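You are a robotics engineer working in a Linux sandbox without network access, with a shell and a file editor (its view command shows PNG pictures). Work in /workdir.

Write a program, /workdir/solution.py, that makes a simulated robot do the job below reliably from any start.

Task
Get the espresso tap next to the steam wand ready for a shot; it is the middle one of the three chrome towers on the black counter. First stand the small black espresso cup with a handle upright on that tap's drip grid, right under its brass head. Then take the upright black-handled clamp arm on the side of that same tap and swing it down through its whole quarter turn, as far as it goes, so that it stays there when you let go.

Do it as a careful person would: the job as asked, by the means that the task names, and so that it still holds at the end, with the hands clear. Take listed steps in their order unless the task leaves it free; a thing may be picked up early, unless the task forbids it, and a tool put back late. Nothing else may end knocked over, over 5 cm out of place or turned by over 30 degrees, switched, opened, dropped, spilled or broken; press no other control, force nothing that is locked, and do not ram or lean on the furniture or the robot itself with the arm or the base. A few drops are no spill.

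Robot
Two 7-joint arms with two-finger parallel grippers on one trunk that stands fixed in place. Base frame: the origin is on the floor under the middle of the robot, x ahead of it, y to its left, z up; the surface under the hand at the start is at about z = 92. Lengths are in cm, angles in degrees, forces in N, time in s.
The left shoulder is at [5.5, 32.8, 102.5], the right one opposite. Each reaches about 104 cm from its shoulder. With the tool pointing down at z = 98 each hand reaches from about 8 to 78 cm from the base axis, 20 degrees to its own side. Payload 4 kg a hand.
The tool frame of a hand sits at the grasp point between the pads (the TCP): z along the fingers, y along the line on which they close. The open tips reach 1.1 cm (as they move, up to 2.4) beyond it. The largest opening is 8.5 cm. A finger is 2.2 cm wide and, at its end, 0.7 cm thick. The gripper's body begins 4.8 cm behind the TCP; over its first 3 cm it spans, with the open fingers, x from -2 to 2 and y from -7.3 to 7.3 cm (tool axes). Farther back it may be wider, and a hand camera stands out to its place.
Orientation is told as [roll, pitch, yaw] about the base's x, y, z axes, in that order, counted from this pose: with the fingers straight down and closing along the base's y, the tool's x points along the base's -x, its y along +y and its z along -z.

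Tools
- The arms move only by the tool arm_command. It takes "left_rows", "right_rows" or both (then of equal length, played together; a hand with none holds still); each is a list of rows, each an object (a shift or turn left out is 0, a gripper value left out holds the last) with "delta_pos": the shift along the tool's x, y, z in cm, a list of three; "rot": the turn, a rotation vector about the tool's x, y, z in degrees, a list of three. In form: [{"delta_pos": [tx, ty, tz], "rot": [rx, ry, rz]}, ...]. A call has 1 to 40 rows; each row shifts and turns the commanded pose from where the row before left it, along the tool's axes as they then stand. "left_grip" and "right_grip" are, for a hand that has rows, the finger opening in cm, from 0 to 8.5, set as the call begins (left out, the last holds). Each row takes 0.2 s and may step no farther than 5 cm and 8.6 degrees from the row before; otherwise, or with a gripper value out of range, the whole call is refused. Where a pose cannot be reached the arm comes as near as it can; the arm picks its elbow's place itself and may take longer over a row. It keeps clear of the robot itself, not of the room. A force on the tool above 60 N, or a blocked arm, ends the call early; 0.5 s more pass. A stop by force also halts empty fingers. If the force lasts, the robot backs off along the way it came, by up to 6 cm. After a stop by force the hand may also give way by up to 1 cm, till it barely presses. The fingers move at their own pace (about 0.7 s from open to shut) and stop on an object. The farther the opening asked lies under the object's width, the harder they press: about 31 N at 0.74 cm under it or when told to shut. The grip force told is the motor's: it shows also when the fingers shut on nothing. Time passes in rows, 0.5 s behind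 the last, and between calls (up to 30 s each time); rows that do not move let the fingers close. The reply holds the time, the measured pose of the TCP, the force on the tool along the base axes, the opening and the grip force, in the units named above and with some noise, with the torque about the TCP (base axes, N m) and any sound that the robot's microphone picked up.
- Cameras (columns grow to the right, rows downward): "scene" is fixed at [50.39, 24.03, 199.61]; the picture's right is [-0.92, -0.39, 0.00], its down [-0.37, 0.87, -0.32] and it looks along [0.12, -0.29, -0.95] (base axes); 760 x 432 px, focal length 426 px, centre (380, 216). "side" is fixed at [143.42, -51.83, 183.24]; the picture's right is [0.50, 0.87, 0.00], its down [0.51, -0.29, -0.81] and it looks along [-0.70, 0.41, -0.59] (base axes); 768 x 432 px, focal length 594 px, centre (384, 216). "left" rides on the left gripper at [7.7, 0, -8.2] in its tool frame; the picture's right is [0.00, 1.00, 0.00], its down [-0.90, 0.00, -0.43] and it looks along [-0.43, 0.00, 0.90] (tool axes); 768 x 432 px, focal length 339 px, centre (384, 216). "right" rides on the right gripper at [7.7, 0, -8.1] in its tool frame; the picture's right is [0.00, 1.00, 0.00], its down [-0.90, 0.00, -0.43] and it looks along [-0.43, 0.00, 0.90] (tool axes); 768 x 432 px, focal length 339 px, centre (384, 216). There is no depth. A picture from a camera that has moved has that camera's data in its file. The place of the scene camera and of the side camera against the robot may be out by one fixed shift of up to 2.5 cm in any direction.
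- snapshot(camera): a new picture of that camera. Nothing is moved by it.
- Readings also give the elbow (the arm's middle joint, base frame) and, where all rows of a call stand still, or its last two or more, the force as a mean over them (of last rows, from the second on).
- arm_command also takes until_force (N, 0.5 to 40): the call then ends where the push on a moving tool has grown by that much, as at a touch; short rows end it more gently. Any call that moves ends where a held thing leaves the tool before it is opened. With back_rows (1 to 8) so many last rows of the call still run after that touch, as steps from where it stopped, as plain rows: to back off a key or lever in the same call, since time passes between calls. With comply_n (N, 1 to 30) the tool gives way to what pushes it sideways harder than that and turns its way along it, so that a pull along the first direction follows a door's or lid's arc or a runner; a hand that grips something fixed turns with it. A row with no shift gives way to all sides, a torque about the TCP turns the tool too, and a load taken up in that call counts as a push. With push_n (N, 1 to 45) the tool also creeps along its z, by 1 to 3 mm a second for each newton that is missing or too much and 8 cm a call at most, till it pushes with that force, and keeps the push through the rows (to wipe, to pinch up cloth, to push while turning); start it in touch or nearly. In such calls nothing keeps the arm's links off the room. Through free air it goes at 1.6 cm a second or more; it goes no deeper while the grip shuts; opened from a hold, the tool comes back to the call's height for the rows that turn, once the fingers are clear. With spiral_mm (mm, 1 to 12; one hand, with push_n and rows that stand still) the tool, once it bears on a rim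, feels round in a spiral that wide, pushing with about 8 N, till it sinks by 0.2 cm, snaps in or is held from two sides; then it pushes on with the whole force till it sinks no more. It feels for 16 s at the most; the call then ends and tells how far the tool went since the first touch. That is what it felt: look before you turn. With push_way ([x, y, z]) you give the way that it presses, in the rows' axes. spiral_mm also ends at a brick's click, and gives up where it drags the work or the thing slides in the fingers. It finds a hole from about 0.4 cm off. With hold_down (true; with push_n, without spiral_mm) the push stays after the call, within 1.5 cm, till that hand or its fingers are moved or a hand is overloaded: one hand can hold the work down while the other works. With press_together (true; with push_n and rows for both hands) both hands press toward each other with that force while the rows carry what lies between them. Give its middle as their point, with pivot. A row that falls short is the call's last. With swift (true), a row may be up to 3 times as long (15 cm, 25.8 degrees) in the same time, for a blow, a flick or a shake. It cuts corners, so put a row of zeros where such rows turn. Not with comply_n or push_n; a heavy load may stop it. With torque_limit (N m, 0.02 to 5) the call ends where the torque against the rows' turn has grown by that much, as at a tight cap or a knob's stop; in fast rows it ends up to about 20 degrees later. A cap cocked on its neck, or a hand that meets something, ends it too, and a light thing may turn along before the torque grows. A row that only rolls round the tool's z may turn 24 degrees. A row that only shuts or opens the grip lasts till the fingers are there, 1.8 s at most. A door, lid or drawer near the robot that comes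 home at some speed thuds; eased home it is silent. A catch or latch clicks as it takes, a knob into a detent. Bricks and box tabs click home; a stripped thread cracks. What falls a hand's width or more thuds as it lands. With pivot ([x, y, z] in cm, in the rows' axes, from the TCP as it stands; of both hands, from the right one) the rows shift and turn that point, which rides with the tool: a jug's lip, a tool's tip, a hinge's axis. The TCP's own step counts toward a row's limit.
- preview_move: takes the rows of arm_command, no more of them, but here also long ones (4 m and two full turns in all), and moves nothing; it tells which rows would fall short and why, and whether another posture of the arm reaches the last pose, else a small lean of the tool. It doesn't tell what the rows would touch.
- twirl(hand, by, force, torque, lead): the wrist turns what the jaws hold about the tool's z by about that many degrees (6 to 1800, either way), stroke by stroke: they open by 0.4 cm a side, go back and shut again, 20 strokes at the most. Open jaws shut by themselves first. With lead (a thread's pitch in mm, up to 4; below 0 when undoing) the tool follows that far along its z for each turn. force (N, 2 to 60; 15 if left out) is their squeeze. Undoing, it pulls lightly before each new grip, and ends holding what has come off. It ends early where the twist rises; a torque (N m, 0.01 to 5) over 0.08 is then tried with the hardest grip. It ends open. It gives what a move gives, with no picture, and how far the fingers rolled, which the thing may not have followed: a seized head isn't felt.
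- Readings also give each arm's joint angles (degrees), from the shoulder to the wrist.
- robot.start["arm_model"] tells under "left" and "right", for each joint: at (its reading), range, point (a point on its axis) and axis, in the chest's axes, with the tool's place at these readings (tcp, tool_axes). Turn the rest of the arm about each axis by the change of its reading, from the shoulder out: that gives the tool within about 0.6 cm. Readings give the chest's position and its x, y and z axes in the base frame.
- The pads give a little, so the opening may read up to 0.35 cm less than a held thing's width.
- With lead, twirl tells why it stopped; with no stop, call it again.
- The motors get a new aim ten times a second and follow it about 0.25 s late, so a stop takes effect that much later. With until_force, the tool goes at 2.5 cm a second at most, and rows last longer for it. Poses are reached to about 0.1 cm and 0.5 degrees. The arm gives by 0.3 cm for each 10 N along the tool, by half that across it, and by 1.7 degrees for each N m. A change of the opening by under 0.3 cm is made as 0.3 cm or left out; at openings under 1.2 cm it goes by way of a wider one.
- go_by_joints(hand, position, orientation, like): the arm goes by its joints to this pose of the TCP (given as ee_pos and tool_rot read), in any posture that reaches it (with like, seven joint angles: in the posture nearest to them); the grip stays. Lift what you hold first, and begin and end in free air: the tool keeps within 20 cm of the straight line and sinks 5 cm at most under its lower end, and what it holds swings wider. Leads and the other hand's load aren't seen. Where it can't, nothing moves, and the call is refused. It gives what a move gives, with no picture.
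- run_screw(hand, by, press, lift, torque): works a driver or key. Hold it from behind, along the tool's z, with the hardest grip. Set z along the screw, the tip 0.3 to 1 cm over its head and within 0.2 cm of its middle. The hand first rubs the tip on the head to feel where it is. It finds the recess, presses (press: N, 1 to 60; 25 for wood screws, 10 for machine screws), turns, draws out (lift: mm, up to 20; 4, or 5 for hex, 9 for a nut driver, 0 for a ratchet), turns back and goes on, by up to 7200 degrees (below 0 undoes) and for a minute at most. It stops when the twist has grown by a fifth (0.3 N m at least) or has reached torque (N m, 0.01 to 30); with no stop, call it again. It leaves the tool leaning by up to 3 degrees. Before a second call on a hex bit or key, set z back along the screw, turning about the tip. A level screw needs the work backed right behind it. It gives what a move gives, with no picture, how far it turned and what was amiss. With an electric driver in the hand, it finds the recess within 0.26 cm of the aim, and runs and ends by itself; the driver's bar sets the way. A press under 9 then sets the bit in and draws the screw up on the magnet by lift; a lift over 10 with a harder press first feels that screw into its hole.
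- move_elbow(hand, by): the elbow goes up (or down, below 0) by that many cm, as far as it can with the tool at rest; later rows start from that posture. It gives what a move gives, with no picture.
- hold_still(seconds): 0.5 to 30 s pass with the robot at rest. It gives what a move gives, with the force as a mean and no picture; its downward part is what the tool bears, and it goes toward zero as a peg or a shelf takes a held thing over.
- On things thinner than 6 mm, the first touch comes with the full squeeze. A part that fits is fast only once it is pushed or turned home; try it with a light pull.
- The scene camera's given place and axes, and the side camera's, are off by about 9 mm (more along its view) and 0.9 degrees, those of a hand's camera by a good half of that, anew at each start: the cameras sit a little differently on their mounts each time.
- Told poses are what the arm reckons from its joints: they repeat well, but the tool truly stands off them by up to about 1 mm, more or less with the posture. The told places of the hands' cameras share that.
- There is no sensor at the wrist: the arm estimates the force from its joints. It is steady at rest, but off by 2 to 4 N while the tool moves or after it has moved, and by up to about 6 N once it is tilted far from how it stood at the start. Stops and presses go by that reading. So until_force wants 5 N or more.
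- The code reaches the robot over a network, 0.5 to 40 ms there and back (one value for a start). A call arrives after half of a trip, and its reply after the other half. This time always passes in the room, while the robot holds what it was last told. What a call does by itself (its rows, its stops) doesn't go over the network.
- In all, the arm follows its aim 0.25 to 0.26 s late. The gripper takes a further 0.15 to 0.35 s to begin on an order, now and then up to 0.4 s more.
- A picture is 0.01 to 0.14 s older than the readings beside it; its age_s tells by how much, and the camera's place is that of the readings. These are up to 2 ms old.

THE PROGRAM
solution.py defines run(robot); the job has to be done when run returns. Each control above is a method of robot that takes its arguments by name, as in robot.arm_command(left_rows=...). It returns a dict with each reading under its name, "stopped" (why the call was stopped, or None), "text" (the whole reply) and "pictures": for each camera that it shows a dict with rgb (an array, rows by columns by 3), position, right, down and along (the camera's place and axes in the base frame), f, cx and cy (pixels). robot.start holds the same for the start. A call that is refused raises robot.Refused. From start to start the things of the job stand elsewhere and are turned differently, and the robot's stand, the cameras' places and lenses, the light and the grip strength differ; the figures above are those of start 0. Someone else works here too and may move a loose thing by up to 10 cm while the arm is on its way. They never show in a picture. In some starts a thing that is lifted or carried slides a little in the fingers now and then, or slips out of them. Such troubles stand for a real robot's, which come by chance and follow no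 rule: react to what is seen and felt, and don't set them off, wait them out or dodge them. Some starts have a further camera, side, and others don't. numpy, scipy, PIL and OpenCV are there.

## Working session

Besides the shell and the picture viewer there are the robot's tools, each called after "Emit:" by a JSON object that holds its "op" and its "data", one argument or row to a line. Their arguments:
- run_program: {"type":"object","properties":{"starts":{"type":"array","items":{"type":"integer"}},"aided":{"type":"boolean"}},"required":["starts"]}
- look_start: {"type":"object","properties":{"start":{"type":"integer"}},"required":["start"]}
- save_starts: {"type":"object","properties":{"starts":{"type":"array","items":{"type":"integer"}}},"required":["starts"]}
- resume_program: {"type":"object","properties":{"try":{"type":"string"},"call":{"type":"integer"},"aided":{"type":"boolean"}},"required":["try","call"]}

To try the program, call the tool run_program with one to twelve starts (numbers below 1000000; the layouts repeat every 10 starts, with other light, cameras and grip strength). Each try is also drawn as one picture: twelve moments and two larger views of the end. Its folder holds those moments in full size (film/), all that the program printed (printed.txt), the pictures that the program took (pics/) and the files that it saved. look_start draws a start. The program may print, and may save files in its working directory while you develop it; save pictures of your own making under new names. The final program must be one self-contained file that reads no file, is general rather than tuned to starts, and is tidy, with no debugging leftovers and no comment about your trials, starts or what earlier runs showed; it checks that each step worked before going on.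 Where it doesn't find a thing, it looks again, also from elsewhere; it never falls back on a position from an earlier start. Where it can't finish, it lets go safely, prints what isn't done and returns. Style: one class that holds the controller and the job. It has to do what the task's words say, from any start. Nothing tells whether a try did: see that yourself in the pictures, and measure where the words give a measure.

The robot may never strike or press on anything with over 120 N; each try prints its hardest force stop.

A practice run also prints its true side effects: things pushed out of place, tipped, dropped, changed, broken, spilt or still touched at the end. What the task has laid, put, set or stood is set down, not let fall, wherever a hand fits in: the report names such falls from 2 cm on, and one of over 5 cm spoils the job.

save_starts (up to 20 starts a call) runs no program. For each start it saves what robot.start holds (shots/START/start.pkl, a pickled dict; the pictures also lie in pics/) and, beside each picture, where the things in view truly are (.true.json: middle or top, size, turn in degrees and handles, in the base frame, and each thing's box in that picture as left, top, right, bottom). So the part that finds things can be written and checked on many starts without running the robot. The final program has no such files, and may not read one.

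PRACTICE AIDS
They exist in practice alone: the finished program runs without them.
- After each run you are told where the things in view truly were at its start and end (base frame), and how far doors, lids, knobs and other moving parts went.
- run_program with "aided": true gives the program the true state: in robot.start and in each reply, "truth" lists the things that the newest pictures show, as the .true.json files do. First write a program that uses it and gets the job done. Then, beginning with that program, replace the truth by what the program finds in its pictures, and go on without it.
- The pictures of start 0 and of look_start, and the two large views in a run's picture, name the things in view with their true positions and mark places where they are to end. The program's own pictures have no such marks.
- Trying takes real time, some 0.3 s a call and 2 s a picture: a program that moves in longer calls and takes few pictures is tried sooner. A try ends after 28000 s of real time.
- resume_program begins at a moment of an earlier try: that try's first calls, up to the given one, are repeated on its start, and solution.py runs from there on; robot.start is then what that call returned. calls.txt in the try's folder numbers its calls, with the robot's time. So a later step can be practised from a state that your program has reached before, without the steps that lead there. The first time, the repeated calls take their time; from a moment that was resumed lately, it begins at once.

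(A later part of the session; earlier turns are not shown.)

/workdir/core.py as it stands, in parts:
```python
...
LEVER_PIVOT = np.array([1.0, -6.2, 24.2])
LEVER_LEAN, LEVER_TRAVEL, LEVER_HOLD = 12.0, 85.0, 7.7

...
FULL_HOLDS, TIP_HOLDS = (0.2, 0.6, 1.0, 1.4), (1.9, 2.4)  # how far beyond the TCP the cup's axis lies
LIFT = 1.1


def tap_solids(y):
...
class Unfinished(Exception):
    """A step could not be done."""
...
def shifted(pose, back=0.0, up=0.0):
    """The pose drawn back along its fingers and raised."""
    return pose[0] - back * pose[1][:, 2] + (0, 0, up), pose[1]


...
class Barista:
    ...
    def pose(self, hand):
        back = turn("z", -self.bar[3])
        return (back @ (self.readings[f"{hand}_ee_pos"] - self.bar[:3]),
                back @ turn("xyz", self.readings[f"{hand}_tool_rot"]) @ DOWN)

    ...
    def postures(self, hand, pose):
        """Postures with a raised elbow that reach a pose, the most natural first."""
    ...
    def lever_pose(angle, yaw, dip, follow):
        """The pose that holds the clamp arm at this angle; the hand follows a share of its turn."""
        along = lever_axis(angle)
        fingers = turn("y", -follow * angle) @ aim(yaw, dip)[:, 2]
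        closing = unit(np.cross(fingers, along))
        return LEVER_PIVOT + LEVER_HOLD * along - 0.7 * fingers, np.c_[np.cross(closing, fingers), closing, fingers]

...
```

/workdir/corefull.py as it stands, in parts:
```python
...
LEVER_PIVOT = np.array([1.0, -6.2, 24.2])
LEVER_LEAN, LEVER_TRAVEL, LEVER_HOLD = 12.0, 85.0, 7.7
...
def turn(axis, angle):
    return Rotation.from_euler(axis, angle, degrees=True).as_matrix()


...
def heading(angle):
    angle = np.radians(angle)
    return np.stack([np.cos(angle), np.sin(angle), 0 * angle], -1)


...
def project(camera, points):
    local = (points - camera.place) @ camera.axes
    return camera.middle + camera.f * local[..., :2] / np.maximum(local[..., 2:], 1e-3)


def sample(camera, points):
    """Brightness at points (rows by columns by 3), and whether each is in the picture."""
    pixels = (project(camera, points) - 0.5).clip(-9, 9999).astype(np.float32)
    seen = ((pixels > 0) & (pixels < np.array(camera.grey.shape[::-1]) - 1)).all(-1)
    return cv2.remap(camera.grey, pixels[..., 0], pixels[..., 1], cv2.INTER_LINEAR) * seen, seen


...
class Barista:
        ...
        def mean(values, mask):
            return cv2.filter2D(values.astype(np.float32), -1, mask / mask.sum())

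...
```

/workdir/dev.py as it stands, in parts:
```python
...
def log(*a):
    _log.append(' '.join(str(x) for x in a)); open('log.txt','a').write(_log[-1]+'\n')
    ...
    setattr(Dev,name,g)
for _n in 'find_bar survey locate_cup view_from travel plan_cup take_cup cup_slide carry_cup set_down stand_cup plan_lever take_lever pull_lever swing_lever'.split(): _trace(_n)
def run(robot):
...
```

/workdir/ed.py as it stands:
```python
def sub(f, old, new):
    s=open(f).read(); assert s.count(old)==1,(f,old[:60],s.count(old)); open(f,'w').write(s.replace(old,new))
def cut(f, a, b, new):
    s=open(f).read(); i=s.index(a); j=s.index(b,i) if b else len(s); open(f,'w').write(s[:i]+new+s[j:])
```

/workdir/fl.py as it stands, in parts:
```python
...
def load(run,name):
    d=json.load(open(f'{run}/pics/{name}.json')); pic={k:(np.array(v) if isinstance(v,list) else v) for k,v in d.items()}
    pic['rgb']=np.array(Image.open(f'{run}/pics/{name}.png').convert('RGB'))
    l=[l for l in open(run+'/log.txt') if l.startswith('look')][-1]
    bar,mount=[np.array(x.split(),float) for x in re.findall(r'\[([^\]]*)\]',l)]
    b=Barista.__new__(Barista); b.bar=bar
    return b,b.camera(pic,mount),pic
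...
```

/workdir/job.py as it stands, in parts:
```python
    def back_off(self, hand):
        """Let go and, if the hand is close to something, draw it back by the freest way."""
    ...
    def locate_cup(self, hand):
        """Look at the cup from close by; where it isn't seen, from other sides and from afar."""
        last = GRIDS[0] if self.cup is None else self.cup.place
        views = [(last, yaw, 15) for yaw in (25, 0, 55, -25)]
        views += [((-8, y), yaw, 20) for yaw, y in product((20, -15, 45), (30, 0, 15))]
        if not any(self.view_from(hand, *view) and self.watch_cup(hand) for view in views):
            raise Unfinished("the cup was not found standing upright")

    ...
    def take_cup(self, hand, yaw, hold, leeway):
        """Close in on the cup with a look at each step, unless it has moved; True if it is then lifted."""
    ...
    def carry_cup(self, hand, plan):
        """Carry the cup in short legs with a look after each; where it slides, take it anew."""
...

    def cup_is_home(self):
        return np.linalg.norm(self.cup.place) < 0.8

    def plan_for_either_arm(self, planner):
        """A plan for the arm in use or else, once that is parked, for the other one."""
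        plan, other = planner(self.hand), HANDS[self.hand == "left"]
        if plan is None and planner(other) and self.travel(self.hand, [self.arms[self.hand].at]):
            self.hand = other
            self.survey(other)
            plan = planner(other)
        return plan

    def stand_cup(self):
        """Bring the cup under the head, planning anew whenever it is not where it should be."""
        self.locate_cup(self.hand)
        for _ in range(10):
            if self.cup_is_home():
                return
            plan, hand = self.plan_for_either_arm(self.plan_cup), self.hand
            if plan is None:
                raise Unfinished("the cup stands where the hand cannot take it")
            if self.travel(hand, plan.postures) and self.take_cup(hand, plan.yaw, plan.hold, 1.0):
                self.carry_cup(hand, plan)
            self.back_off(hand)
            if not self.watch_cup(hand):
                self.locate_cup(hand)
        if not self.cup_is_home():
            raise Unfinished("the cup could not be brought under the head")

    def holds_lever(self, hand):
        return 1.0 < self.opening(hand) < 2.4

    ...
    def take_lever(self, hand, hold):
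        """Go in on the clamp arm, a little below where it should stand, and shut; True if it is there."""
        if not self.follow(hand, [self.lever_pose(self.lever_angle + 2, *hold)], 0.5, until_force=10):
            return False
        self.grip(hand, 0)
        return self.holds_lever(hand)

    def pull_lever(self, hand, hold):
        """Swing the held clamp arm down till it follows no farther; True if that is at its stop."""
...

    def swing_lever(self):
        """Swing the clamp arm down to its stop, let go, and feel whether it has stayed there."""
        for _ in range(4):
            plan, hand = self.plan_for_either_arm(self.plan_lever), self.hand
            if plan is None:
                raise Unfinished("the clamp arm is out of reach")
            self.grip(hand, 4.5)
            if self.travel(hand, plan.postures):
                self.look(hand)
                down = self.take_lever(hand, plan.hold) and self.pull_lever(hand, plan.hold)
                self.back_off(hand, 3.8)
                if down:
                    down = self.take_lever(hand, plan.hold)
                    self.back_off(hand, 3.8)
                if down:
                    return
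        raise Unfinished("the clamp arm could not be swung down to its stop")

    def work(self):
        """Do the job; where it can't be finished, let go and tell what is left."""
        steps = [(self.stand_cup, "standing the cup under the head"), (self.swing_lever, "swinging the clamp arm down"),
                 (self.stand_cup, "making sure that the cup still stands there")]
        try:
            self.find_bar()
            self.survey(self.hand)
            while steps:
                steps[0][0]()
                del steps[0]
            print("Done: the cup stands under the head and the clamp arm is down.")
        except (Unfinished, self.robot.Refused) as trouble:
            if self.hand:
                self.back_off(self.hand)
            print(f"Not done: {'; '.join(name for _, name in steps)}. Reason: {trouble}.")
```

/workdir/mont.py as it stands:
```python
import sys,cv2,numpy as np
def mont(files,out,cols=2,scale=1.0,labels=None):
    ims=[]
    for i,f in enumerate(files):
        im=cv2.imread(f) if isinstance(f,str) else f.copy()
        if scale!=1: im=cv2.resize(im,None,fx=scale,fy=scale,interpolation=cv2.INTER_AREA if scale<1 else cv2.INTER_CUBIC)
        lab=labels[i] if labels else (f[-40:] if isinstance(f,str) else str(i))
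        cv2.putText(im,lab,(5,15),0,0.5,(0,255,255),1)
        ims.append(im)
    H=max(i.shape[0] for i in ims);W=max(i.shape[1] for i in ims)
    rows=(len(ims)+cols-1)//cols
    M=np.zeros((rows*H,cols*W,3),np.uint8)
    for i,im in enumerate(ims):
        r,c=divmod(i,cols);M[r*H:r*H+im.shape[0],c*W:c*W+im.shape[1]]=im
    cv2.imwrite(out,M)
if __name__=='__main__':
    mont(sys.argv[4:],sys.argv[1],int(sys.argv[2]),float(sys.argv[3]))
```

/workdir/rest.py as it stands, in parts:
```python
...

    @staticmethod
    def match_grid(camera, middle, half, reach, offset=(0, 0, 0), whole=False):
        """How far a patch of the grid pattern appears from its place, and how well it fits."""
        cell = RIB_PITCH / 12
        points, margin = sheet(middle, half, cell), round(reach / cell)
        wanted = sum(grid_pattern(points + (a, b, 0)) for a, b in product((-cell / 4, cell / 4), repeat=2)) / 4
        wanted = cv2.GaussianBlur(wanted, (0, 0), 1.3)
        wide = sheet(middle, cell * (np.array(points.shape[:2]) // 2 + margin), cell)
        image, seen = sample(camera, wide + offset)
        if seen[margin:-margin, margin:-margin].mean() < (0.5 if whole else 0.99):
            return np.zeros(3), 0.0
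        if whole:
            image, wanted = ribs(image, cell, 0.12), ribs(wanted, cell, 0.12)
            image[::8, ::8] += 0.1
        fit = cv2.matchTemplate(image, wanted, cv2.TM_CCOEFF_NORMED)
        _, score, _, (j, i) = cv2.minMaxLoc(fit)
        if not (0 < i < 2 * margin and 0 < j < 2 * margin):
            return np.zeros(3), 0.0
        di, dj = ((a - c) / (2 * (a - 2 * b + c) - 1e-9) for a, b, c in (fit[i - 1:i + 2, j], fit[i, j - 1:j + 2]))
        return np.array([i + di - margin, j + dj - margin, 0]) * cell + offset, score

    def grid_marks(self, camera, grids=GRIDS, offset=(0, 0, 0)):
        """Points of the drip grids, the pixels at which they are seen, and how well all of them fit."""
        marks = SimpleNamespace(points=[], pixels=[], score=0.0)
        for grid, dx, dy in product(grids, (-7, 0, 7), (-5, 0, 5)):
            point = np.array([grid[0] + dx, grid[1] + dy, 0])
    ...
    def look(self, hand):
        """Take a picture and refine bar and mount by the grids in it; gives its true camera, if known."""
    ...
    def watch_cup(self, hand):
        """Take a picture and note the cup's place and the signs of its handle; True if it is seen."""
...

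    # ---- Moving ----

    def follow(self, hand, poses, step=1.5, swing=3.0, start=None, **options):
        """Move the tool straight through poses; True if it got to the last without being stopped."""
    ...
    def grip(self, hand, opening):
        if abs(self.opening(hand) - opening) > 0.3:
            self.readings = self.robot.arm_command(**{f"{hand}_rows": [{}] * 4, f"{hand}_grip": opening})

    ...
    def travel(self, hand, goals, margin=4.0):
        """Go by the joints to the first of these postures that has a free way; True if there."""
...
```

Emit:
{"op": "run_program", "data": {
  "starts": [0,1,3,5],
  "aided": true
}}

```text
start 0: the program ran to its end; ended at 126 s after 61 calls; force stops 0; side effects: none; picture: runs/016_start0/film.png
truly, at the start (base frame, cm): espresso cup middle [73.1, 28.4, 95.1], turned -107.0 degrees; right espresso tap drip tray top [73.0, -8.5, 92.3], turned -90.0 degrees; right espresso tap clamp lever middle [74.6, -14.7, 119.4], turned to 0.0 degrees (shut 0.0, open 85.0); portafilter middle [46.2, 45.0, 93.6], turned -90.0 degrees; hand tamper middle [64.4, 45.5, 96.5], turned 90.0 degrees; left espresso tap paddle middle [69.1, 23.5, 122.1], turned to 0.0 degrees (shut 0.0, open 50.0); espresso grinder hopper gate middle [54.1, 62.0, 124.0], slid to 0.0 (shut 0.0, open 3.0); milk jug middle [61.5, -52.8, 97.0], turned -140.0 degrees; left espresso tap volume dial middle [67.2, 35.5, 93.9], turned to 60.0 degrees (shut 0.0, open 120.0); steam tower stop at dial middle [67.2, -40.0, 93.9], turned to 60.0 degrees (shut 0.0, open 120.0); steam wand middle [73.0, -28.0, 120.5], slid to 0.0 (shut 0.0, open 9.8); left espresso tap shower head middle [73.0, 23.5, 113.4], slid to 0.0 (shut 0.0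, open 2.7); left espresso tap clamp lever middle [74.6, 17.3, 119.4], turned to 0.0 degrees (shut 0.0, open 85.0); right espresso tap paddle middle [69.1, -8.5, 122.1], turned to 0.0 degrees (shut 0.0, open 50.0); portafilter middle [66.8, -8.5, 106.1], turned -90.0 degrees; right espresso tap shower head middle [73.0, -8.5, 113.4], slid to 0.0 (shut 0.0, open 2.7)
truly, at the end (base frame, cm): espresso cup middle [73.1, 28.4, 95.1], turned -107.0 degrees; right espresso tap drip tray top [73.0, -8.5, 92.3], turned -90.0 degrees; right espresso tap clamp lever middle [71.1, -14.7, 117.4], turned to 85.0 degrees (shut 0.0, open 85.0); right espresso tap paddle middle [69.1, -8.5, 122.1], turned to 0.0 degrees (shut 0.0, open 50.0); steam wand middle [73.0, -28.0, 120.5], slid to 0.0 (shut 0.0, open 9.8); right espresso tap shower head middle [73.0, -8.5, 110.7], slid to 2.72 (shut 0.0, open 2.7); steam tower valve middle [86.6, -30.0, 121.0], turned to 0.0 degrees (shut 0.0, open 45.0); portafilter middle [46.2, 45.0, 93.6], turned -90.0 degrees; portafilter middle [66.8, -8.5, 106.1], turned -90.0 degrees; hand tamper middle [64.4, 45.5, 96.5], turned 90.0 degrees; left espresso tap paddle middle [69.1, 23.5, 122.1], turned to 0.0 degrees (shut 0.0, open 50.0); espresso grinder hopper gate middle [54.1, 62.0, 124.0], slid to 0.0 (shut 0.0, open 3.0); left espresso tap volume dial middle [67.2, 35.5, 93.9], turned to 60.0 degrees (shut 0.0, open 120.0); left espresso tap shower head middle [73.0, 23.5, 113.4], slid to 0.0 (shut 0.0, open 2.7); left espresso tap clamp lever middle [74.6, 17.3, 119.4], turned to 0.0 degrees (shut 0.0, open 85.0); steam tower stop at dial middle [67.2, -40.0, 93.9], turned to 60.0 degrees (shut 0.0, open 120.0)
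truly, parts that move: right espresso tap clamp lever turns from 0 (shut) to 85 (open) degrees: 0 at the start, 0 to 85 on the way, 85 at the end; left espresso tap paddle turns from 0 (shut) to 50 (open) degrees: 0 at the start, 0 to 0 on the way, 0 at the end; espresso grinder hopper gate slides from 0 (shut) to 30 (open) mm: 0 at the start, 0 to 0 on the way, 0 at the end; left espresso tap volume dial turns from 0 (shut) to 120 (open) degrees: 60 at the start, 60 to 60 on the way, 60 at the end; steam tower stop at dial turns from 0 (shut) to 120 (open) degrees: 60 at the start, 60 to 60 on the way, 60 at the end; steam wand slides from 0 (shut) to 98 (open) mm: 0 at the start, 0 to 0 on the way, 0 at the end; left espresso tap shower head slides from 0 (shut) to 27 (open) mm: 0 at the start, 0 to 0 on the way, 0 at the end; left espresso tap clamp lever turns from 0 (shut) to 85 (open) degrees: 0 at the start, 0 to 0 on the way, 0 at the end

start 1: the program ran to its end; ended at 131 s after 64 calls; force stops 0; side effects: none; picture: runs/016_start1/film.png
truly, at the start (base frame, cm): espresso cup middle [72.9, 58.7, 95.1], turned -142.0 degrees; right espresso tap drip tray top [73.0, 21.5, 92.3], turned -90.0 degrees; right espresso tap clamp lever middle [74.6, 15.3, 119.4], turned to 0.0 degrees (shut 0.0, open 85.0); steam wand cloth middle [60.5, -41.6, 92.5], its own corners [[67.6, -33.8, 92.3], [67.2, -34.0, 92.9], [67.1, -49.1, 92.8], [67.4, -48.9, 92.3]], 57% lying open; milk jug middle [61.5, -22.8, 97.0], turned -140.0 degrees; portafilter middle [41.5, 75.0, 93.6], turned -90.0 degrees; steam tower stop at dial middle [67.2, -10.0, 93.9], turned to 60.0 degrees (shut 0.0, open 120.0); saucer middle [76.0, -31.0, 95.5], turned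 101.0 degrees; hand tamper middle [59.7, 75.5, 96.5], turned 90.0 degrees; saucer middle [76.0, -31.0, 94.9], turned 65.0 degrees; saucer middle [76.0, -31.0, 94.2], turned 92.0 degrees; saucer middle [76.0, -31.0, 93.6], turned 111.0 degrees; saucer middle [76.0, -31.0, 93.0], turned 67.0 degrees; espresso grinder hopper gate middle [54.1, 92.0, 124.0], slid to 0.0 (shut 0.0, open 3.0)
truly, at the end (base frame, cm): espresso cup middle [72.9, 58.7, 95.1], turned -142.0 degrees; right espresso tap drip tray top [73.0, 21.5, 92.3], turned -90.0 degrees; right espresso tap clamp lever middle [71.1, 15.3, 117.4], turned to 85.0 degrees (shut 0.0, open 85.0); steam wand middle [73.0, 2.0, 120.5], slid to 0.0 (shut 0.0, open 9.8); right espresso tap paddle middle [69.1, 21.5, 122.1], turned to 0.0 degrees (shut 0.0, open 50.0); right espresso tap shower head middle [73.0, 21.5, 110.7], slid to 2.72 (shut 0.0, open 2.7); steam tower valve middle [86.6, 0.0, 121.0], turned to 0.0 degrees (shut 0.0, open 45.0); portafilter middle [66.8, 21.5, 106.1], turned -90.0 degrees; steam wand cloth middle [60.5, -41.6, 92.5], its own corners [[67.6, -33.8, 92.3], [67.2, -34.0, 92.9], [67.1, -49.1, 92.8], [67.4, -48.9, 92.3]], 57% lying open; milk jug middle [61.5, -22.8, 97.0], turned -140.0 degrees; left espresso tap clamp lever middle [74.6, 47.3, 119.4], turned to 0.0 degrees (shut 0.0, open 85.0); steam tower stop at dial middle [67.2, -10.0, 93.9], turned to 60.0 degrees (shut 0.0, open 120.0); right espresso tap volume dial middle [67.2, 33.5, 93.9], turned to 60.0 degrees (shut 0.0, open 120.0); saucer middle [76.0, -31.0, 95.5], turned 101.0 degrees; saucer middle [76.0, -31.0, 94.9], turned 65.0 degrees; saucer middle [76.0, -31.0, 94.2], turned 92.0 degrees
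truly, parts that move: right espresso tap clamp lever turns from 0 (shut) to 85 (open) degrees: 0 at the start, 0 to 85 on the way, 85 at the end; steam tower stop at dial turns from 0 (shut) to 120 (open) degrees: 60 at the start, 60 to 60 on the way, 60 at the end; espresso grinder hopper gate slides from 0 (shut) to 30 (open) mm: 0 at the start, 0 to 0 on the way, 0 at the end; left espresso tap paddle turns from 0 (shut) to 50 (open) degrees: 0 at the start, 0 to 0 on the way, 0 at the end; left espresso tap shower head slides from 0 (shut) to 27 (open) mm: 0 at the start, 0 to 0 on the way, 0 at the end; left espresso tap clamp lever turns from 0 (shut) to 85 (open) degrees: 0 at the start, 0 to 0 on the way, 0 at the end; left espresso tap volume dial turns from 0 (shut) to 120 (open) degrees: 60 at the start, 60 to 60 on the way, 60 at the end; right espresso tap paddle turns from 0 (shut) to 50 (open) degrees: 0 at the start, 0 to 0 on the way, 0 at the end

start 3: the program ran to its end; ended at 124 s after 61 calls; force stops 0; side effects: none; picture: runs/016_start3/film.png
truly, at the start (base frame, cm): espresso cup middle [74.2, 43.8, 95.1], turned 74.0 degrees; right espresso tap drip tray top [78.0, 6.5, 92.3], turned -90.0 degrees; right espresso tap clamp lever middle [79.6, 0.3, 119.4], turned to 0.0 degrees (shut 0.0, open 85.0); milk jug middle [66.5, -37.8, 97.0], turned -140.0 degrees; left espresso tap paddle middle [74.1, 38.5, 122.1], turned to 0.0 degrees (shut 0.0, open 50.0); steam tower stop at dial middle [72.2, -25.0, 93.9], turned to 60.0 degrees (shut 0.0, open 120.0); left espresso tap shower head middle [78.0, 38.5, 113.4], slid to 0.0 (shut 0.0, open 2.7); steam wand cloth middle [65.5, -56.6, 92.5], its own corners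 [[72.6, -48.8, 92.3], [72.2, -49.0, 92.9], [72.1, -64.1, 92.8], [72.4, -63.9, 92.3]], 57% lying open; espresso grinder double dose key middle [50.6, 73.5, 111.5], slid to -0.0 (shut 0.0, open 0.4); right espresso tap volume dial middle [72.2, 18.5, 93.9], turned to 60.0 degrees (shut 0.0, open 120.0); left espresso tap clamp lever middle [79.6, 32.3, 119.4], turned to 0.0 degrees (shut 0.0, open 85.0); left espresso tap volume dial middle [72.2, 50.5, 93.9], turned to 60.0 degrees (shut 0.0, open 120.0)
truly, at the end (base frame, cm): espresso cup middle [74.2, 43.8, 95.1], turned 74.0 degrees; right espresso tap drip tray top [78.0, 6.5, 92.3], turned -90.0 degrees; right espresso tap clamp lever middle [76.1, 0.3, 117.4], turned to 85.0 degrees (shut 0.0, open 85.0); steam wand middle [78.0, -13.0, 120.5], slid to 0.0 (shut 0.0, open 9.8); right espresso tap paddle middle [74.1, 6.5, 122.1], turned to 0.0 degrees (shut 0.0, open 50.0); right espresso tap shower head middle [78.0, 6.5, 110.7], slid to 2.72 (shut 0.0, open 2.7); steam tower valve middle [91.6, -15.0, 121.0], turned to 0.0 degrees (shut 0.0, open 45.0); portafilter middle [71.8, 6.5, 106.1], turned -90.0 degrees; left espresso tap paddle middle [74.1, 38.5, 122.1], turned to 0.0 degrees (shut 0.0, open 50.0); left espresso tap clamp lever middle [79.6, 32.3, 119.4], turned to 0.0 degrees (shut 0.0, open 85.0); left espresso tap shower head middle [78.0, 38.5, 113.4], slid to 0.0 (shut 0.0, open 2.7); right espresso tap volume dial middle [72.2, 18.5, 93.9], turned to 60.0 degrees (shut 0.0, open 120.0); espresso grinder double dose key middle [50.6, 73.5, 111.5], slid to -0.0 (shut 0.0, open 0.4); left espresso tap volume dial middle [72.2, 50.5, 93.9], turned to 60.0 degrees (shut 0.0, open 120.0)
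truly, parts that move: right espresso tap clamp lever turns from 0 (shut) to 85 (open) degrees: 0 at the start, 0 to 85 on the way, 85 at the end; left espresso tap paddle turns from 0 (shut) to 50 (open) degrees: 0 at the start, 0 to 0 on the way, 0 at the end; steam tower stop at dial turns from 0 (shut) to 120 (open) degrees: 60 at the start, 60 to 60 on the way, 60 at the end; left espresso tap shower head slides from 0 (shut) to 27 (open) mm: 0 at the start, 0 to 0 on the way, 0 at the end; espresso grinder double dose key slides from 0 (shut) to 4 (open) mm: -0 at the start, -0 to -0 on the way, -0 at the end; right espresso tap volume dial turns from 0 (shut) to 120 (open) degrees: 60 at the start, 60 to 60 on the way, 60 at the end; left espresso tap clamp lever turns from 0 (shut) to 85 (open) degrees: 0 at the start, 0 to 0 on the way, 0 at the end; left espresso tap volume dial turns from 0 (shut) to 120 (open) degrees: 60 at the start, 60 to 60 on the way, 60 at the end

start 5: the program ran to its end; ended at 126 s after 62 calls; force stops 0; side effects: none; picture: runs/016_start5/film.png
truly, at the start (base frame, cm): espresso cup middle [71.1, 79.2, 95.1], turned 4.0 degrees; right espresso tap drip tray top [68.0, 46.5, 92.3], turned -90.0 degrees; right espresso tap clamp lever middle [69.6, 40.3, 119.4], turned to 0.0 degrees (shut 0.0, open 85.0); steam wand cloth middle [55.5, -16.6, 92.5], its own corners [[62.6, -8.8, 92.3], [62.2, -9.0, 92.9], [62.1, -24.1, 92.8], [62.4, -23.9, 92.3]], 57% lying open
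truly, at the end (base frame, cm): espresso cup middle [71.1, 79.2, 95.1], turned 4.0 degrees; right espresso tap drip tray top [68.0, 46.5, 92.3], turned -90.0 degrees; right espresso tap clamp lever middle [66.1, 40.3, 117.4], turned to 85.0 degrees (shut 0.0, open 85.0); right espresso tap paddle middle [64.1, 46.5, 122.1], turned to 0.0 degrees (shut 0.0, open 50.0); steam wand middle [68.0, 27.0, 120.5], slid to 0.0 (shut 0.0, open 9.8); right espresso tap shower head middle [68.0, 46.5, 110.7], slid to 2.72 (shut 0.0, open 2.7); steam tower valve middle [81.6, 25.0, 121.0], turned to 0.0 degrees (shut 0.0, open 45.0); portafilter middle [61.8, 46.5, 106.1], turned -90.0 degrees; steam wand cloth middle [55.5, -16.6, 92.5], its own corners [[62.6, -8.8, 92.3], [62.2, -9.0, 92.9], [62.1, -24.1, 92.8], [62.4, -23.9, 92.3]], 57% lying open; left espresso tap clamp lever middle [69.6, 72.3, 119.4], turned to 0.0 degrees (shut 0.0, open 85.0); steam tower stop at dial middle [62.2, 15.0, 93.9], turned to 60.0 degrees (shut 0.0, open 120.0); right espresso tap volume dial middle [62.2, 58.5, 93.9], turned to 60.0 degrees (shut 0.0, open 120.0); left espresso tap paddle middle [64.1, 78.5, 122.1], turned to 0.0 degrees (shut 0.0, open 50.0)
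truly, parts that move: right espresso tap clamp lever turns from 0 (shut) to 85 (open) degrees: 0 at the start, 0 to 85 on the way, 85 at the end; espresso grinder double dose key slides from 0 (shut) to 4 (open) mm: -0 at the start, -0 to -0 on the way, -0 at the end; espresso grinder single dose key slides from 0 (shut) to 4 (open) mm: -0 at the start, -0 to -0 on the way, -0 at the end; knock drawer slides from 0 (shut) to 312 (open) mm: 0 at the start, 0 to 0 on the way, 0 at the end; left espresso tap volume dial turns from 0 (shut) to 120 (open) degrees: 60 at the start, 60 to 60 on the way, 60 at the end; left espresso tap paddle turns from 0 (shut) to 50 (open) degrees: 0 at the start, 0 to 0 on the way, 0 at the end; left espresso tap shower head slides from 0 (shut) to 27 (open) mm: 0 at the start, 0 to 0 on the way, 0 at the end; right espresso tap volume dial turns from 0 (shut) to 120 (open) degrees: 60 at the start, 60 to 60 on the way, 60 at the end
```

```bash
cd /workdir && cat > lv.py <<'E'
import pickle,sys,cv2,numpy as np,glob
from corefull import *
from mont import mont
def data(pat):
    for d in sorted(glob.glob(pat)):
        for v in pickle.load(open(d+'/views.pkl','rb')):
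            if v['pose'][0][2]>20 and v['pose'][0][1]<0:
                t=[t for t in v['truth'] or [] if t['name']=='right espresso tap clamp lever']
                v['cam'].grey=v['cam'].grey.astype(np.float32)
                yield d,v,t
if __name__=='__main__':
    ims=[];lab=[]
    for d,v,t in data('runs/016_start[03]'):
        if not ims: print(t)
        a=[x for k,x in t[0].items() if k in('angle','value','turned','position','open_deg')] if t else []
        c=v['cam'];im=cv2.cvtColor(c.grey.astype(np.uint8),cv2.COLOR_GRAY2BGR)
        p=project(c,LEVER_PIVOT); cv2.circle(im,tuple(int(x) for x in p),2,(0,0,255),-1)
        ims.append(im[90:350,234:534]);lab.append(d[-6:]+str(a))
    mont(ims,'v/lv.png',4,1.0,lab)
E
python3 lv.py
```

```text
[{'name': 'right espresso tap clamp lever', 'centre': [74.6, -14.7, 119.4], 'handles': [[75.5, -14.7, 123.6]], 'moves': 'turns', 'axis': [0.0, -1.0, 0.0], 'pivot': [74.0, -14.7, 116.5], 'now': 0.0, 'shut_open': [0.0, 85.0]}]
```

View /workdir/v/lv.png

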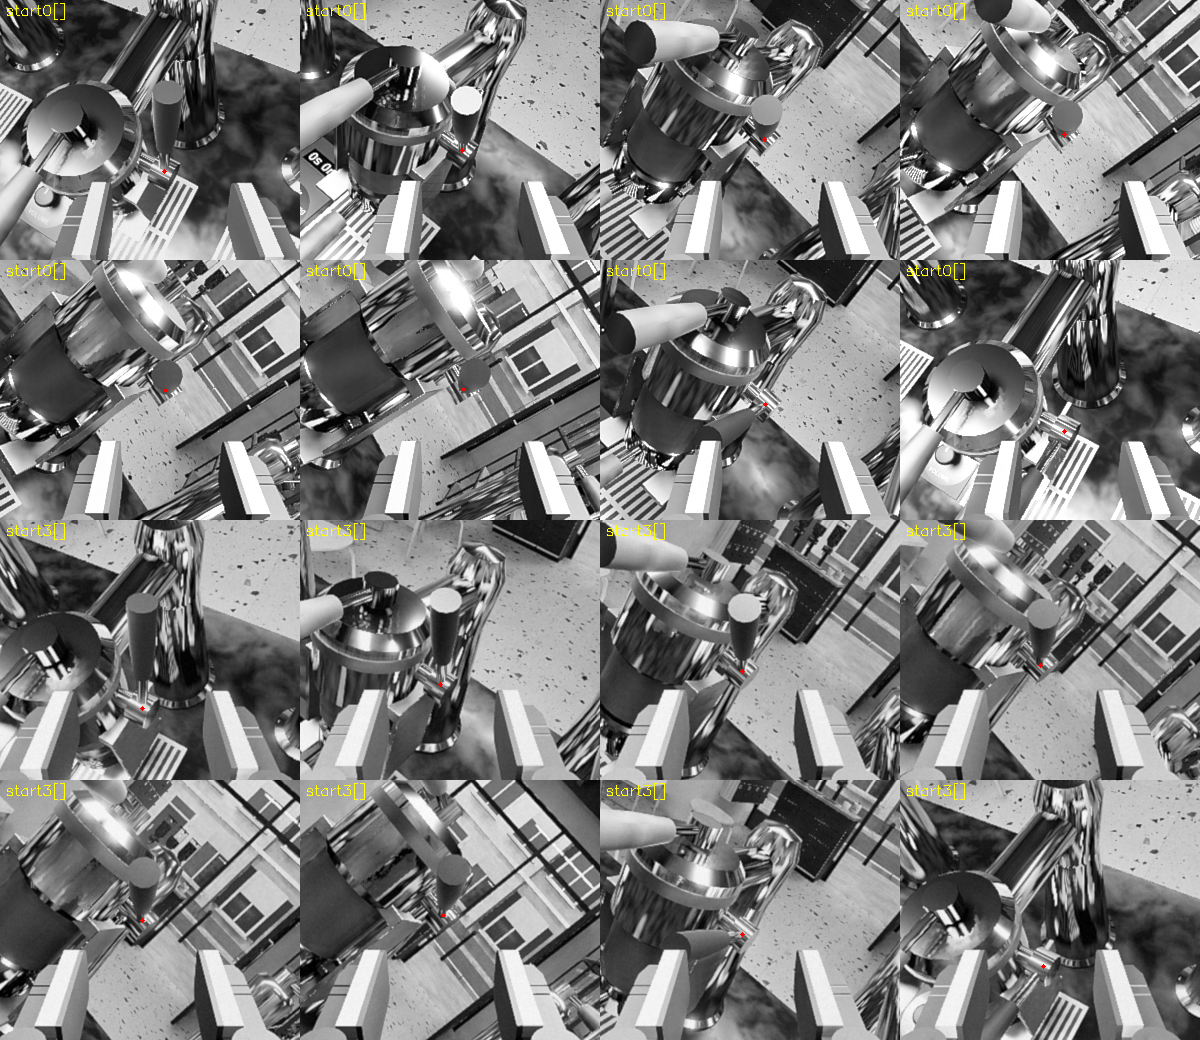

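```bash
cd /workdir && cat > lv2.py <<'E'
from lv import *
def scores(camera,reach,radius,angles,ys=(-0.3,-0.15,0,0.15,0.3),rs=(-0.2,0,0.2)):
    rays=heading(np.arange(0,360,10.0))
    out=[]
    for a in angles:
        axes=turn('y',LEVER_LEAN-a); best=0
        for dy,dr in product(ys,rs):
            disc=LEVER_PIVOT+((0,dy,reach+dr)+rays[:,None]*(radius*np.array([0.3,0.6,0.82,1.15]))[:,None])@axes.T
            im,seen=sample(camera,disc); sh=np.log(im+20)
            step=abs(sh[:,3]-sh[:,2]); spread=sh[:,:3].std()
            best=max(best,np.mean(step/(step+0.06+4*spread))*seen.all())
        out.append(best)
    return np.array(out)
if __name__=='__main__':
    D=[(d,v,t[0]['now'] if t else 0.0) for d,v,t in list(data('runs/016_start*'))+list(data('runs/01[45]_start*'))]
    D=[(d,v,t) for d,v,t in D if '016' in d or v['pose'][0][2]>30]
    print(len(D))
    near=[x for i,x in enumerate(D) if i<32 and i%8<6]
    for reach,radius in product((9.2,9.5,9.8,10.1),(0.7,0.8,0.9)):
        print(reach,radius,round(np.mean([scores(v['cam'],reach,radius,t+np.arange(-2,2.1,1),rs=(0,)).max() for d,v,t in near]),3),end=' | ')
E
python3 lv2.py
```

```text
48
9.2 0.7 0.413 | 9.2 0.8 0.611 | 9.2 0.9 0.636 | 9.5 0.7 0.427 | 9.5 0.8 0.648 | 9.5 0.9 0.608 | 9.8 0.7 0.451 | 9.8 0.8 0.65 | 9.8 0.9 0.568 | 10.1 0.7 0.473 | 10.1 0.8 0.651 | 10.1 0.9 0.489 | 
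```

```bash
cd /workdir && cat > lv3.py <<'E'
from lv2 import *
D=[(d,v,t[0]['now'] if t else 0.0) for d,v,t in list(data('runs/016_start*'))+list(data('runs/01[45]_start*'))]
D=[(d,v,t) for d,v,t in D if '016' in d or v['pose'][0][2]>30]
A=np.arange(-4,92,1.0)
for reach,radius in ((9.5,0.83),):
  for i,(d,v,t) in enumerate(D):
    s=scores(v['cam'],reach,radius,A,rs=(0,)); b=s.argmax(); o=s[abs(A-A[b])>5]
    print('%s true %.1f est %+.1f %.2f/%.2f'%(d[-2:],t,A[b]-t,s[b],o.max()),end='\n' if i%4==3 else ' | ')
E
python3 lv3.py
```

```text
t0 true 0.0 est +0.0 0.74/0.34 | t0 true 36.2 est -0.2 0.87/0.23 | t0 true 62.3 est -0.3 0.62/0.26 | t0 true 75.4 est +0.6 0.58/0.31
t0 true 82.1 est -0.1 0.61/0.30 | t0 true 85.0 est +1.0 0.56/0.30 | t0 true 85.0 est -8.0 0.35/0.25 | t0 true 85.0 est -2.0 0.37/0.32
t1 true 0.0 est -1.0 0.77/0.26 | t1 true 34.3 est -0.3 0.83/0.32 | t1 true 60.5 est +0.5 0.75/0.31 | t1 true 74.0 est +1.0 0.61/0.28
t1 true 79.7 est +0.3 0.54/0.38 | t1 true 85.0 est +0.0 0.56/0.40 | t1 true 85.0 est +5.0 0.29/0.28 | t1 true 85.0 est -16.0 0.39/0.26
t3 true 0.0 est -1.0 0.75/0.34 | t3 true 33.0 est -1.0 0.78/0.29 | t3 true 59.3 est -0.3 0.81/0.30 | t3 true 72.8 est +0.2 0.61/0.26
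t3 true 78.7 est +0.3 0.55/0.39 | t3 true 85.0 est +0.0 0.56/0.46 | t3 true 85.0 est +5.0 0.29/0.25 | t3 true 85.0 est -89.0 0.25/0.24
t5 true 0.0 est -1.0 0.69/0.41 | t5 true 37.0 est +0.0 0.82/0.25 | t5 true 61.9 est +0.1 0.64/0.25 | t5 true 75.0 est +0.0 0.46/0.27
t5 true 80.5 est +0.5 0.51/0.21 | t5 true 85.0 est +0.0 0.57/0.33 | t5 true 85.0 est +4.0 0.32/0.27 | t5 true 85.0 est -11.0 0.31/0.28
30 true 0.0 est -1.0 0.76/0.30 | 31 true 0.0 est +0.0 0.74/0.30 | 32 true 0.0 est -1.0 0.78/0.22 | 33 true 0.0 est -1.0 0.78/0.42
34 true 0.0 est +0.0 0.68/0.25 | 35 true 0.0 est -1.0 0.70/0.41 | 36 true 0.0 est +0.0 0.76/0.29 | 37 true 0.0 est -1.0 0.74/0.36
38 true 0.0 est -1.0 0.73/0.31 | 39 true 0.0 est -1.0 0.76/0.35 | 40 true 0.0 est -1.0 0.73/0.30 | 41 true 0.0 est -1.0 0.68/0.24
42 true 0.0 est +0.0 0.72/0.34 | 43 true 0.0 est -1.0 0.78/0.36 | 44 true 0.0 est -1.0 0.81/0.33 | 45 true 0.0 est -1.0 0.80/0.30
```

```bash
cd /workdir && cat > lv4.py <<'E'
from lv import *
import copy
D=[(d,v,t[0]['now'] if t else 0.0) for d,v,t in list(data('runs/016_start*'))]
A=np.arange(-3,89,1.0)
def rings(camera,R=0.83,reach=9.5,rad=(0.25,0.5,0.68,0.98)):
    disc=heading(np.arange(0,360,10.0))[:,None]*np.array(rad)[:,None]+(0,0,reach)
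    pts=np.array([LEVER_PIVOT+(disc+(0,dy,0))@turn('y',LEVER_LEAN-a).T for a,dy in product(A,np.linspace(-.3,.3,7))])
    im,seen=sample(camera,pts.reshape(len(pts),-1,3))
    return np.log(im+20).reshape(len(A),7,36,-1),seen.all(1).reshape(len(A),7)
def v1(c,k=4,e=0.06):
    sh,seen=rings(c); step=abs(sh[...,3]-sh[...,2]); spread=sh[...,:3].std((2,3))[...,None]
    return ((step/(step+e+k*spread)).mean(2)*seen).max(1)
def v2(c,k=4,e=0.03,q=1):
    sh,seen=rings(c); mid=np.median(sh[...,:3],(2,3))[...,None]
    step=abs(sh[...,3]-mid); inner=abs(sh[...,:3]-mid[...,None]).max(3)
    spread=inner.mean(2,keepdims=True)
    return ((step>e+k*spread).mean(2)*seen).max(1)
def v3(c,k=8,e=0.03):
    sh,seen=rings(c); step=abs(sh[...,3]-sh[...,2]); spread=sh[...,:3].std((2,3))
    m=np.sqrt(step.clip(0,0.3)).mean(2)**2
    return (m/(spread+e)*seen).max(1)
rng=np.random.default_rng(0)
C=[]
for i,(d,v,t) in enumerate(D):
    for aug in range(3):
        c=copy.copy(v['cam'])
        if aug:
            g=cv2.GaussianBlur(c.grey,(0,0),0.5+0.25*aug)*(0.6 if aug==2 else 1); c.grey=(g+rng.normal(0,1.5,g.shape)).astype(np.float32); c.place=c.place+rng.normal(0,0.12,3)
        C.append((i%8,aug,c,t))
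for name,f in dict(v1=v1,v1b=lambda c:v1(c,8,0.02),v1c=lambda c:v1(c,3,0.02),v2=v2,v2b=lambda c:v2(c,2,0.03),v3=v3,v3b=lambda c:v3(c,e=0.015)).items():
    T=[];F=[];ratio=[];H=[];E=[]
    for k,aug,c,t in C:
        s=f(c); good=abs(A-t)<=2.6; far=abs(A-t)>5
        if k<6: T.append(s[good].max());F.append(s[far].max());ratio.append(T[-1]/F[-1]);E.append(A[s.argmax()]-t)
        else: H.append(s[far].max())
    print(name,'true min %.2f p10 %.2f | false max %.2f | hidden max %.2f | ratio min %.2f p10 %.2f | err %.1f..%.1f'%(min(T),np.percentile(T,10),max(F),max(H),min(ratio),np.percentile(ratio,10),min(E),max(E)))
E
python3 lv4.py
```

```text
v1 true min 0.44 p10 0.50 | false max 0.46 | hidden max 0.37 | ratio min 1.15 p10 1.27 | err -3.0..2.0
v1b true min 0.36 p10 0.42 | false max 0.44 | hidden max 0.37 | ratio min 0.99 p10 1.16 | err -11.0..3.0
v1c true min 0.53 p10 0.59 | false max 0.55 | hidden max 0.45 | ratio min 1.13 p10 1.21 | err -3.0..2.0
v2 true min 0.44 p10 0.56 | false max 0.53 | hidden max 0.44 | ratio min 1.05 p10 1.42 | err -3.0..2.0
v2b true min 0.67 p10 0.72 | false max 0.69 | hidden max 0.78 | ratio min 1.04 p10 1.29 | err -3.0..2.0
v3 true min 2.38 p10 2.75 | false max 2.32 | hidden max 1.71 | ratio min 1.19 p10 1.40 | err -3.0..2.0
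v3b true min 3.10 p10 3.52 | false max 3.62 | hidden max 2.65 | ratio min 1.00 p10 1.29 | err -3.0..2.0/workdir/lv4.py:34: RuntimeWarning: divide by zero encountered in scalar divide
  if k<6: T.append(s[good].max());F.append(s[far].max());ratio.append(T[-1]/F[-1]);E.append(A[s.argmax()]-t)
```

```bash
cd /workdir && python3 - <<'E'
from ed import *
sub('core.py','LEVER_LEAN, LEVER_TRAVEL, LEVER_HOLD = 12.0, 85.0, 7.7','LEVER_LEAN, LEVER_TRAVEL = 12.0, 85.0\nLEVER_LENGTH, LEVER_HOLD = 9.5, 7.7')
sub('rest.py','''    # ---- Moving ----
''','''    @staticmethod
    def find_lever(camera):
        """How far the clamp arm is swung down, by the even disc at its end; None if that isn't seen."""
        rings = heading(np.arange(0, 360, 10.0))[:, None] * np.array([0.25, 0.5, 0.68, 0.98])[:, None]
        best, found = 2.0, None
        for angle, aside in product(np.arange(-3, LEVER_TRAVEL + 4), np.linspace(-0.3, 0.3, 7)):
            disc = LEVER_PIVOT + (rings + (0, aside, LEVER_LENGTH)) @ turn("y", LEVER_LEAN - angle).T
            image, seen = sample(camera, disc)
            shade = np.log(image + 20)
            rim = np.sqrt(abs(shade[:, 3] - shade[:, 2]).clip(0, 0.3)).mean() ** 2
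            score = rim / (shade[:, :3].std() + 0.03)
            if score > best and seen.all():
                best, found = score, angle
        return found

    def watch_lever(self, hand):
        """Take a picture and note the clamp arm's angle; True if it is seen."""
        camera = self.look(hand)
        angle = None if camera is None else self.find_lever(camera)
        if angle is not None:
            self.lever_angle = angle
        return angle is not None

    # ---- Moving ----
''')
cut('job.py','    def swing_lever(self):','    def work(self):','''    def release_lever(self, hand):
        """Open the fingers and draw them straight off the clamp arm."""
        self.grip(hand, 3.8)
        self.follow(hand, [shifted(self.pose(hand), 9)], 1.0)

    def locate_lever(self, hand, hold):
        """Look at the clamp arm; where it isn't seen, from other places along its swing."""
        views = [shifted(self.lever_pose(angle, *hold), 12) for angle in (75, 40, 5)]
        return self.watch_lever(hand) or any(
            self.travel(hand, self.postures(hand, view)) and self.watch_lever(hand) for view in views)

    def swing_lever(self):
        """Swing the clamp arm down to its stop, let go, and see or else feel that it has stayed there."""
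        for _ in range(5):
            plan, hand = self.plan_for_either_arm(self.plan_lever), self.hand
            if plan is None:
                raise Unfinished("the clamp arm is out of reach")
            expected = self.lever_angle
            self.grip(hand, 4.5)
            if not self.travel(hand, plan.postures) or self.watch_lever(hand) and abs(self.lever_angle - expected) > 5:
                continue
            at_stop = self.take_lever(hand, plan.hold) and self.pull_lever(hand, plan.hold)
            self.release_lever(hand)
            stays_at = self.lever_angle if self.locate_lever(hand, plan.hold) else expected
            if at_stop and stays_at > LEVER_TRAVEL - 4:
                return
        raise Unfinished("the clamp arm could not be swung down to its stop")

''')
cut('job.py','    def cup_is_home(self):','    def plan_for_either_arm','')
cut('job.py','    def stand_cup(self):','    def holds_lever','''    def stand_cup(self, tolerance=0.7):
        """Bring the cup under the head, planning anew whenever it is not where it should be."""
        self.locate_cup(self.hand)
        for _ in range(10):
            if np.linalg.norm(self.cup.place) < tolerance:
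                return
            plan, hand = self.plan_for_either_arm(self.plan_cup), self.hand
            if plan is None:
                raise Unfinished("the cup stands where the hand cannot take it")
            if self.travel(hand, plan.postures) and self.take_cup(hand, plan.yaw, plan.hold, 1.0):
                self.carry_cup(hand, plan)
            self.back_off(hand)
            if not self.watch_cup(hand):
                self.locate_cup(hand)
        if np.linalg.norm(self.cup.place) > UNDER_HEAD:
            raise Unfinished("the cup could not be brought under the head")

''')
sub('job.py','''        steps = [(self.stand_cup, "standing the cup under the head"), (self.swing_lever, "swinging the clamp arm down"),
                 (self.stand_cup, "making sure that the cup still stands there")]''','''        steps = [(self.stand_cup, "standing the cup under the head"),
                 (self.swing_lever, "swinging the clamp arm down"),
                 (lambda: self.stand_cup(UNDER_HEAD), "making sure that the cup still stands there")]''')
sub('core.py','LIFT = 1.1\n','LIFT = 1.1\nUNDER_HEAD = 1.2  # how far off the head\'s axis the cup may stand at the most\n')
sub('dev.py','plan_lever take_lever','plan_lever watch_lever take_lever')
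E
sh mk.sh; cat sim.py
```

```text
"""Kinematic harness: no pictures, true cup, random moves and slides."""
from corefull import *
import pickle,time,sys,copy
np.set_printoptions(precision=1,suppress=True,linewidth=170)
L=[(73,-8.5,73.1,28.4,-107),(73,21.5,72.9,58.7,-142),(78,-23.5,77.7,10.8,27),(78,6.5,74.2,43.8,74),(68,-23.5,63.9,11.8,173),(68,46.5,71.1,79.2,4),(73,31.5,67.9,60.4,115),(73,31.5,75.1,63.8,97),(78,26.5,73.5,59.5,-8),(73,-38.5,73,-3.6,48)]
class Refused(Exception): pass
class Fake:
    Refused=Refused
    def __init__(s,lay,rng,slide):
        s.start=pickle.load(open(f'shots/{lay}/start.pkl','rb')); s.r=dict(s.start); s.rng=rng; s.slide_p=slide
        s.k=Barista(SimpleNamespace(start=s.start)); x,y,cx,cy,h=L[lay%10]; s.k.bar=np.array([x,y,92.3,0.])
        s.cup=np.array([cx-x,cy-y,0])-1.3*heading(h); s.h=h; s.held=None; s.off=np.zeros(3); s.notes=[]; s.calls=0; s.mingap=9; s.slides=0; s.hops=0
    def put(s,hand,q):
        p,a=[v[0] for v in s.k.forward(hand,q[None])[:2]]
        s.r=dict(s.r); s.r[hand+'_joint angles']=q.tolist(); s.r[hand+'_ee_pos']=(p+s.k.bar[:3]).tolist()
        s.r[hand+'_tool_rot']=Rotation.from_matrix(a@DOWN).as_euler('xyz',degrees=True).tolist(); s.r['stopped']=None; s.k.readings=s.r
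        g=s.k.hand_gaps((p[None],a[None]),s.r[hand+'_opening'])[0]; s.mingap=min(s.mingap,g)
        if s.held is not None:
            s.cup=p+a@s.held[0]; s.h=s.held[1]+np.degrees(np.arctan2(a[1,2],a[0,2]))
        else:
            b=hand_balls(s.r[hand+'_opening']); w=p+b[:,:3]@a.T-s.cup
            d=np.hypot((np.hypot(w[:,0],w[:,1])-3.1).clip(0),(w[:,2]-5.55).clip(0))-b[:,3]
            if d.min()<-0.15 and s.r[hand+'_opening']>8 and 'touch' not in s.notes: s.notes.append('touch')
        return p,a
    def arm_command(s,**k):
        s.calls+=1; hand='left' if 'left_rows' in k else 'right'; s.k.readings=s.r
        p,a=s.k.pose(hand); q=s.k.joints(hand)
        if hand+'_grip' in k:
            o=k[hand+'_grip']; loc=(s.cup+(0,0,4.4)-p)@a; s.r=dict(s.r)
            if o<6 and abs(loc[1])<1.2 and -2<loc[2]<2.9 and abs(loc[0])<2.5:
                s.r[hand+'_opening']=6.2; s.held=[(s.cup-p)@a*(1,0,1),s.h-np.degrees(np.arctan2(a[1,2],a[0,2]))]
            else:
                s.r[hand+'_opening']=max(o,1.7); 
                if s.held is not None: s.held=None; s.cup=s.cup*(1,1,0)
        for row in k[hand+'_rows']:
            p=p+a@np.array(row.get('delta_pos',(0,0,0))); a=a@Rotation.from_rotvec(row.get('rot',(0,0,0)),degrees=True).as_matrix()
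            qq,m=s.k.inverse(hand,q[None],(p,a),5); q=qq[0]
            if m[0]>0.4 and 'short' not in s.notes: s.notes.append('short')
            s.put(hand,q)
        if s.held is not None and s.cup[2]>0.5 and s.slides<3 and s.rng.random()<s.slide_p:
            s.held[0]=s.held[0]+np.array([-1.1,0,s.rng.uniform(-.5,1)]); s.slides+=1; s.put(hand,q)
        return s.r
    def go_by_joints(s,hand,like,**k):
        s.calls+=1; s.hops+=1
        for q in np.linspace(s.r[hand+'_joint angles'],like,8): s.put(hand,q)
        return s.r
    def hold_still(s,**k): return s.r
class Sim(Barista):
    moved=False; move_to=None; verbose=False
    def find_bar(s): s.bar=s.robot.k.bar.copy(); s.hand=HANDS[int(s.bar[1]<14)]
    def look(s,hand): s.views.append(SimpleNamespace(hand=hand,pose=s.pose(hand)))
    def visible(s,hand):
        p,a=s.pose(hand); ax=a@np.array([[0,1,0],[-.9,0,-.43],[-.43,0,.9]]).T
        cam=SimpleNamespace(place=p+a@LENS,axes=ax,f=339,middle=np.array([384,216]))
        rim=s.robot.cup+(0,0,5.35)+2.85*heading(np.arange(0,360,15.)); px=project(cam,rim)
        ok=((px>0)&(px<(768,432))).all(1)
        ok&=s.gap(np.linspace(cam.place,rim,60).swapaxes(0,1),0.01)>0
        return ok.mean()>0.72
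    def watch_cup(s,hand):
        s.look(hand)
        if not s.visible(hand): return False
        s.cup=SimpleNamespace(place=s.robot.cup*(1,1,0)+s.robot.rng.normal(0,.05,3)*(1,1,0),votes=-abs(wrap(DIRECTIONS-s.robot.h))/30); return True
    def take_cup(s,hand,*a):
        if s.move_to is not None and not s.moved: s.moved=True; s.robot.cup=s.move_to
        return super().take_cup(hand,*a)
    def cup_slide(s,hand,last):
        return s.robot.cup-s.held_foot(hand) if s.visible(hand) else last if s.hidden(hand,s.held_foot(hand)) else None
    def pull_lever(s,hand,hold):
        s.follow(hand,[s.lever_pose(a,*hold) for a in np.linspace(s.lever_angle,85,10)]); s.lever_angle=85; return True
def trace(name):
    f=getattr(Sim,name)
    def g(s,*a,**k):
        t=time.process_time();o=f(s,*a,**k); dt=time.process_time()-t
        if s.verbose: print('  ',name,o if not isinstance(o,SimpleNamespace) else {k:v for k,v in vars(o).items() if k not in ('postures','carry')},'cpu %.1f'%dt,s.robot.cup,s.pose(s.hand)[0])
        if name=='travel' and not o and len(a[1]) and 'notravel' not in s.robot.notes: s.robot.notes.append('notravel')
        return o
    setattr(Sim,name,g)
for n in 'view_from travel plan_cup take_cup carry_cup locate_cup plan_lever back_off watch_cup'.split(): trace(n)
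def one(seed,slide=0.05,move=True,verbose=False):
    import io,contextlib
    rng=np.random.default_rng(seed); r=Fake(seed%10,rng,slide); b=Sim(r); b.verbose=verbose; c0=r.cup.copy()
    while move:
        m=r.cup+heading(rng.uniform(0,360))*rng.uniform(4,10)
        if b.gap(np.array([[m+(0,0,3.3),m+(0,0,3.3)+3.9*heading(r.h)]]),np.array([3.3,1.6]))[0]>0.2: b.move_to=m; break
    t=time.time(); out=io.StringIO()
    if verbose: b.work()
    else:
        with contextlib.redirect_stdout(out): b.work()
    ok=out.getvalue().startswith('Done')
    return ok,f"{seed} {b.hand[0]} to {None if b.move_to is None else b.move_to[:2]} h{L[seed%10][4]} end {r.cup[:2]} slides {r.slides} calls {r.calls} hops {r.hops} gap {r.mingap:.2f} {r.notes} cpu {time.time()-t:.0f} {'' if ok else out.getvalue()[-60:].strip()}",r
def job(seed):
    ok,line,r=one(seed,*ARGS); return ok,line,bool(r.notes) or r.mingap<0.2
if __name__=='__main__':
    if sys.argv[1]=='v': print(one(int(sys.argv[2]),float(sys.argv[3]),int(sys.argv[4]),True)[1])
    else:
        from multiprocessing import Pool
        ARGS=(float(sys.argv[3]),int(sys.argv[4]))
        res=Pool(2).map(job,range(int(sys.argv[1]),int(sys.argv[2])),1)
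        for ok,line,odd in res:
            if not ok or odd or len(res)<=10: print(line)
        print(sum(r[0] for r in res),'of',len(res))
```

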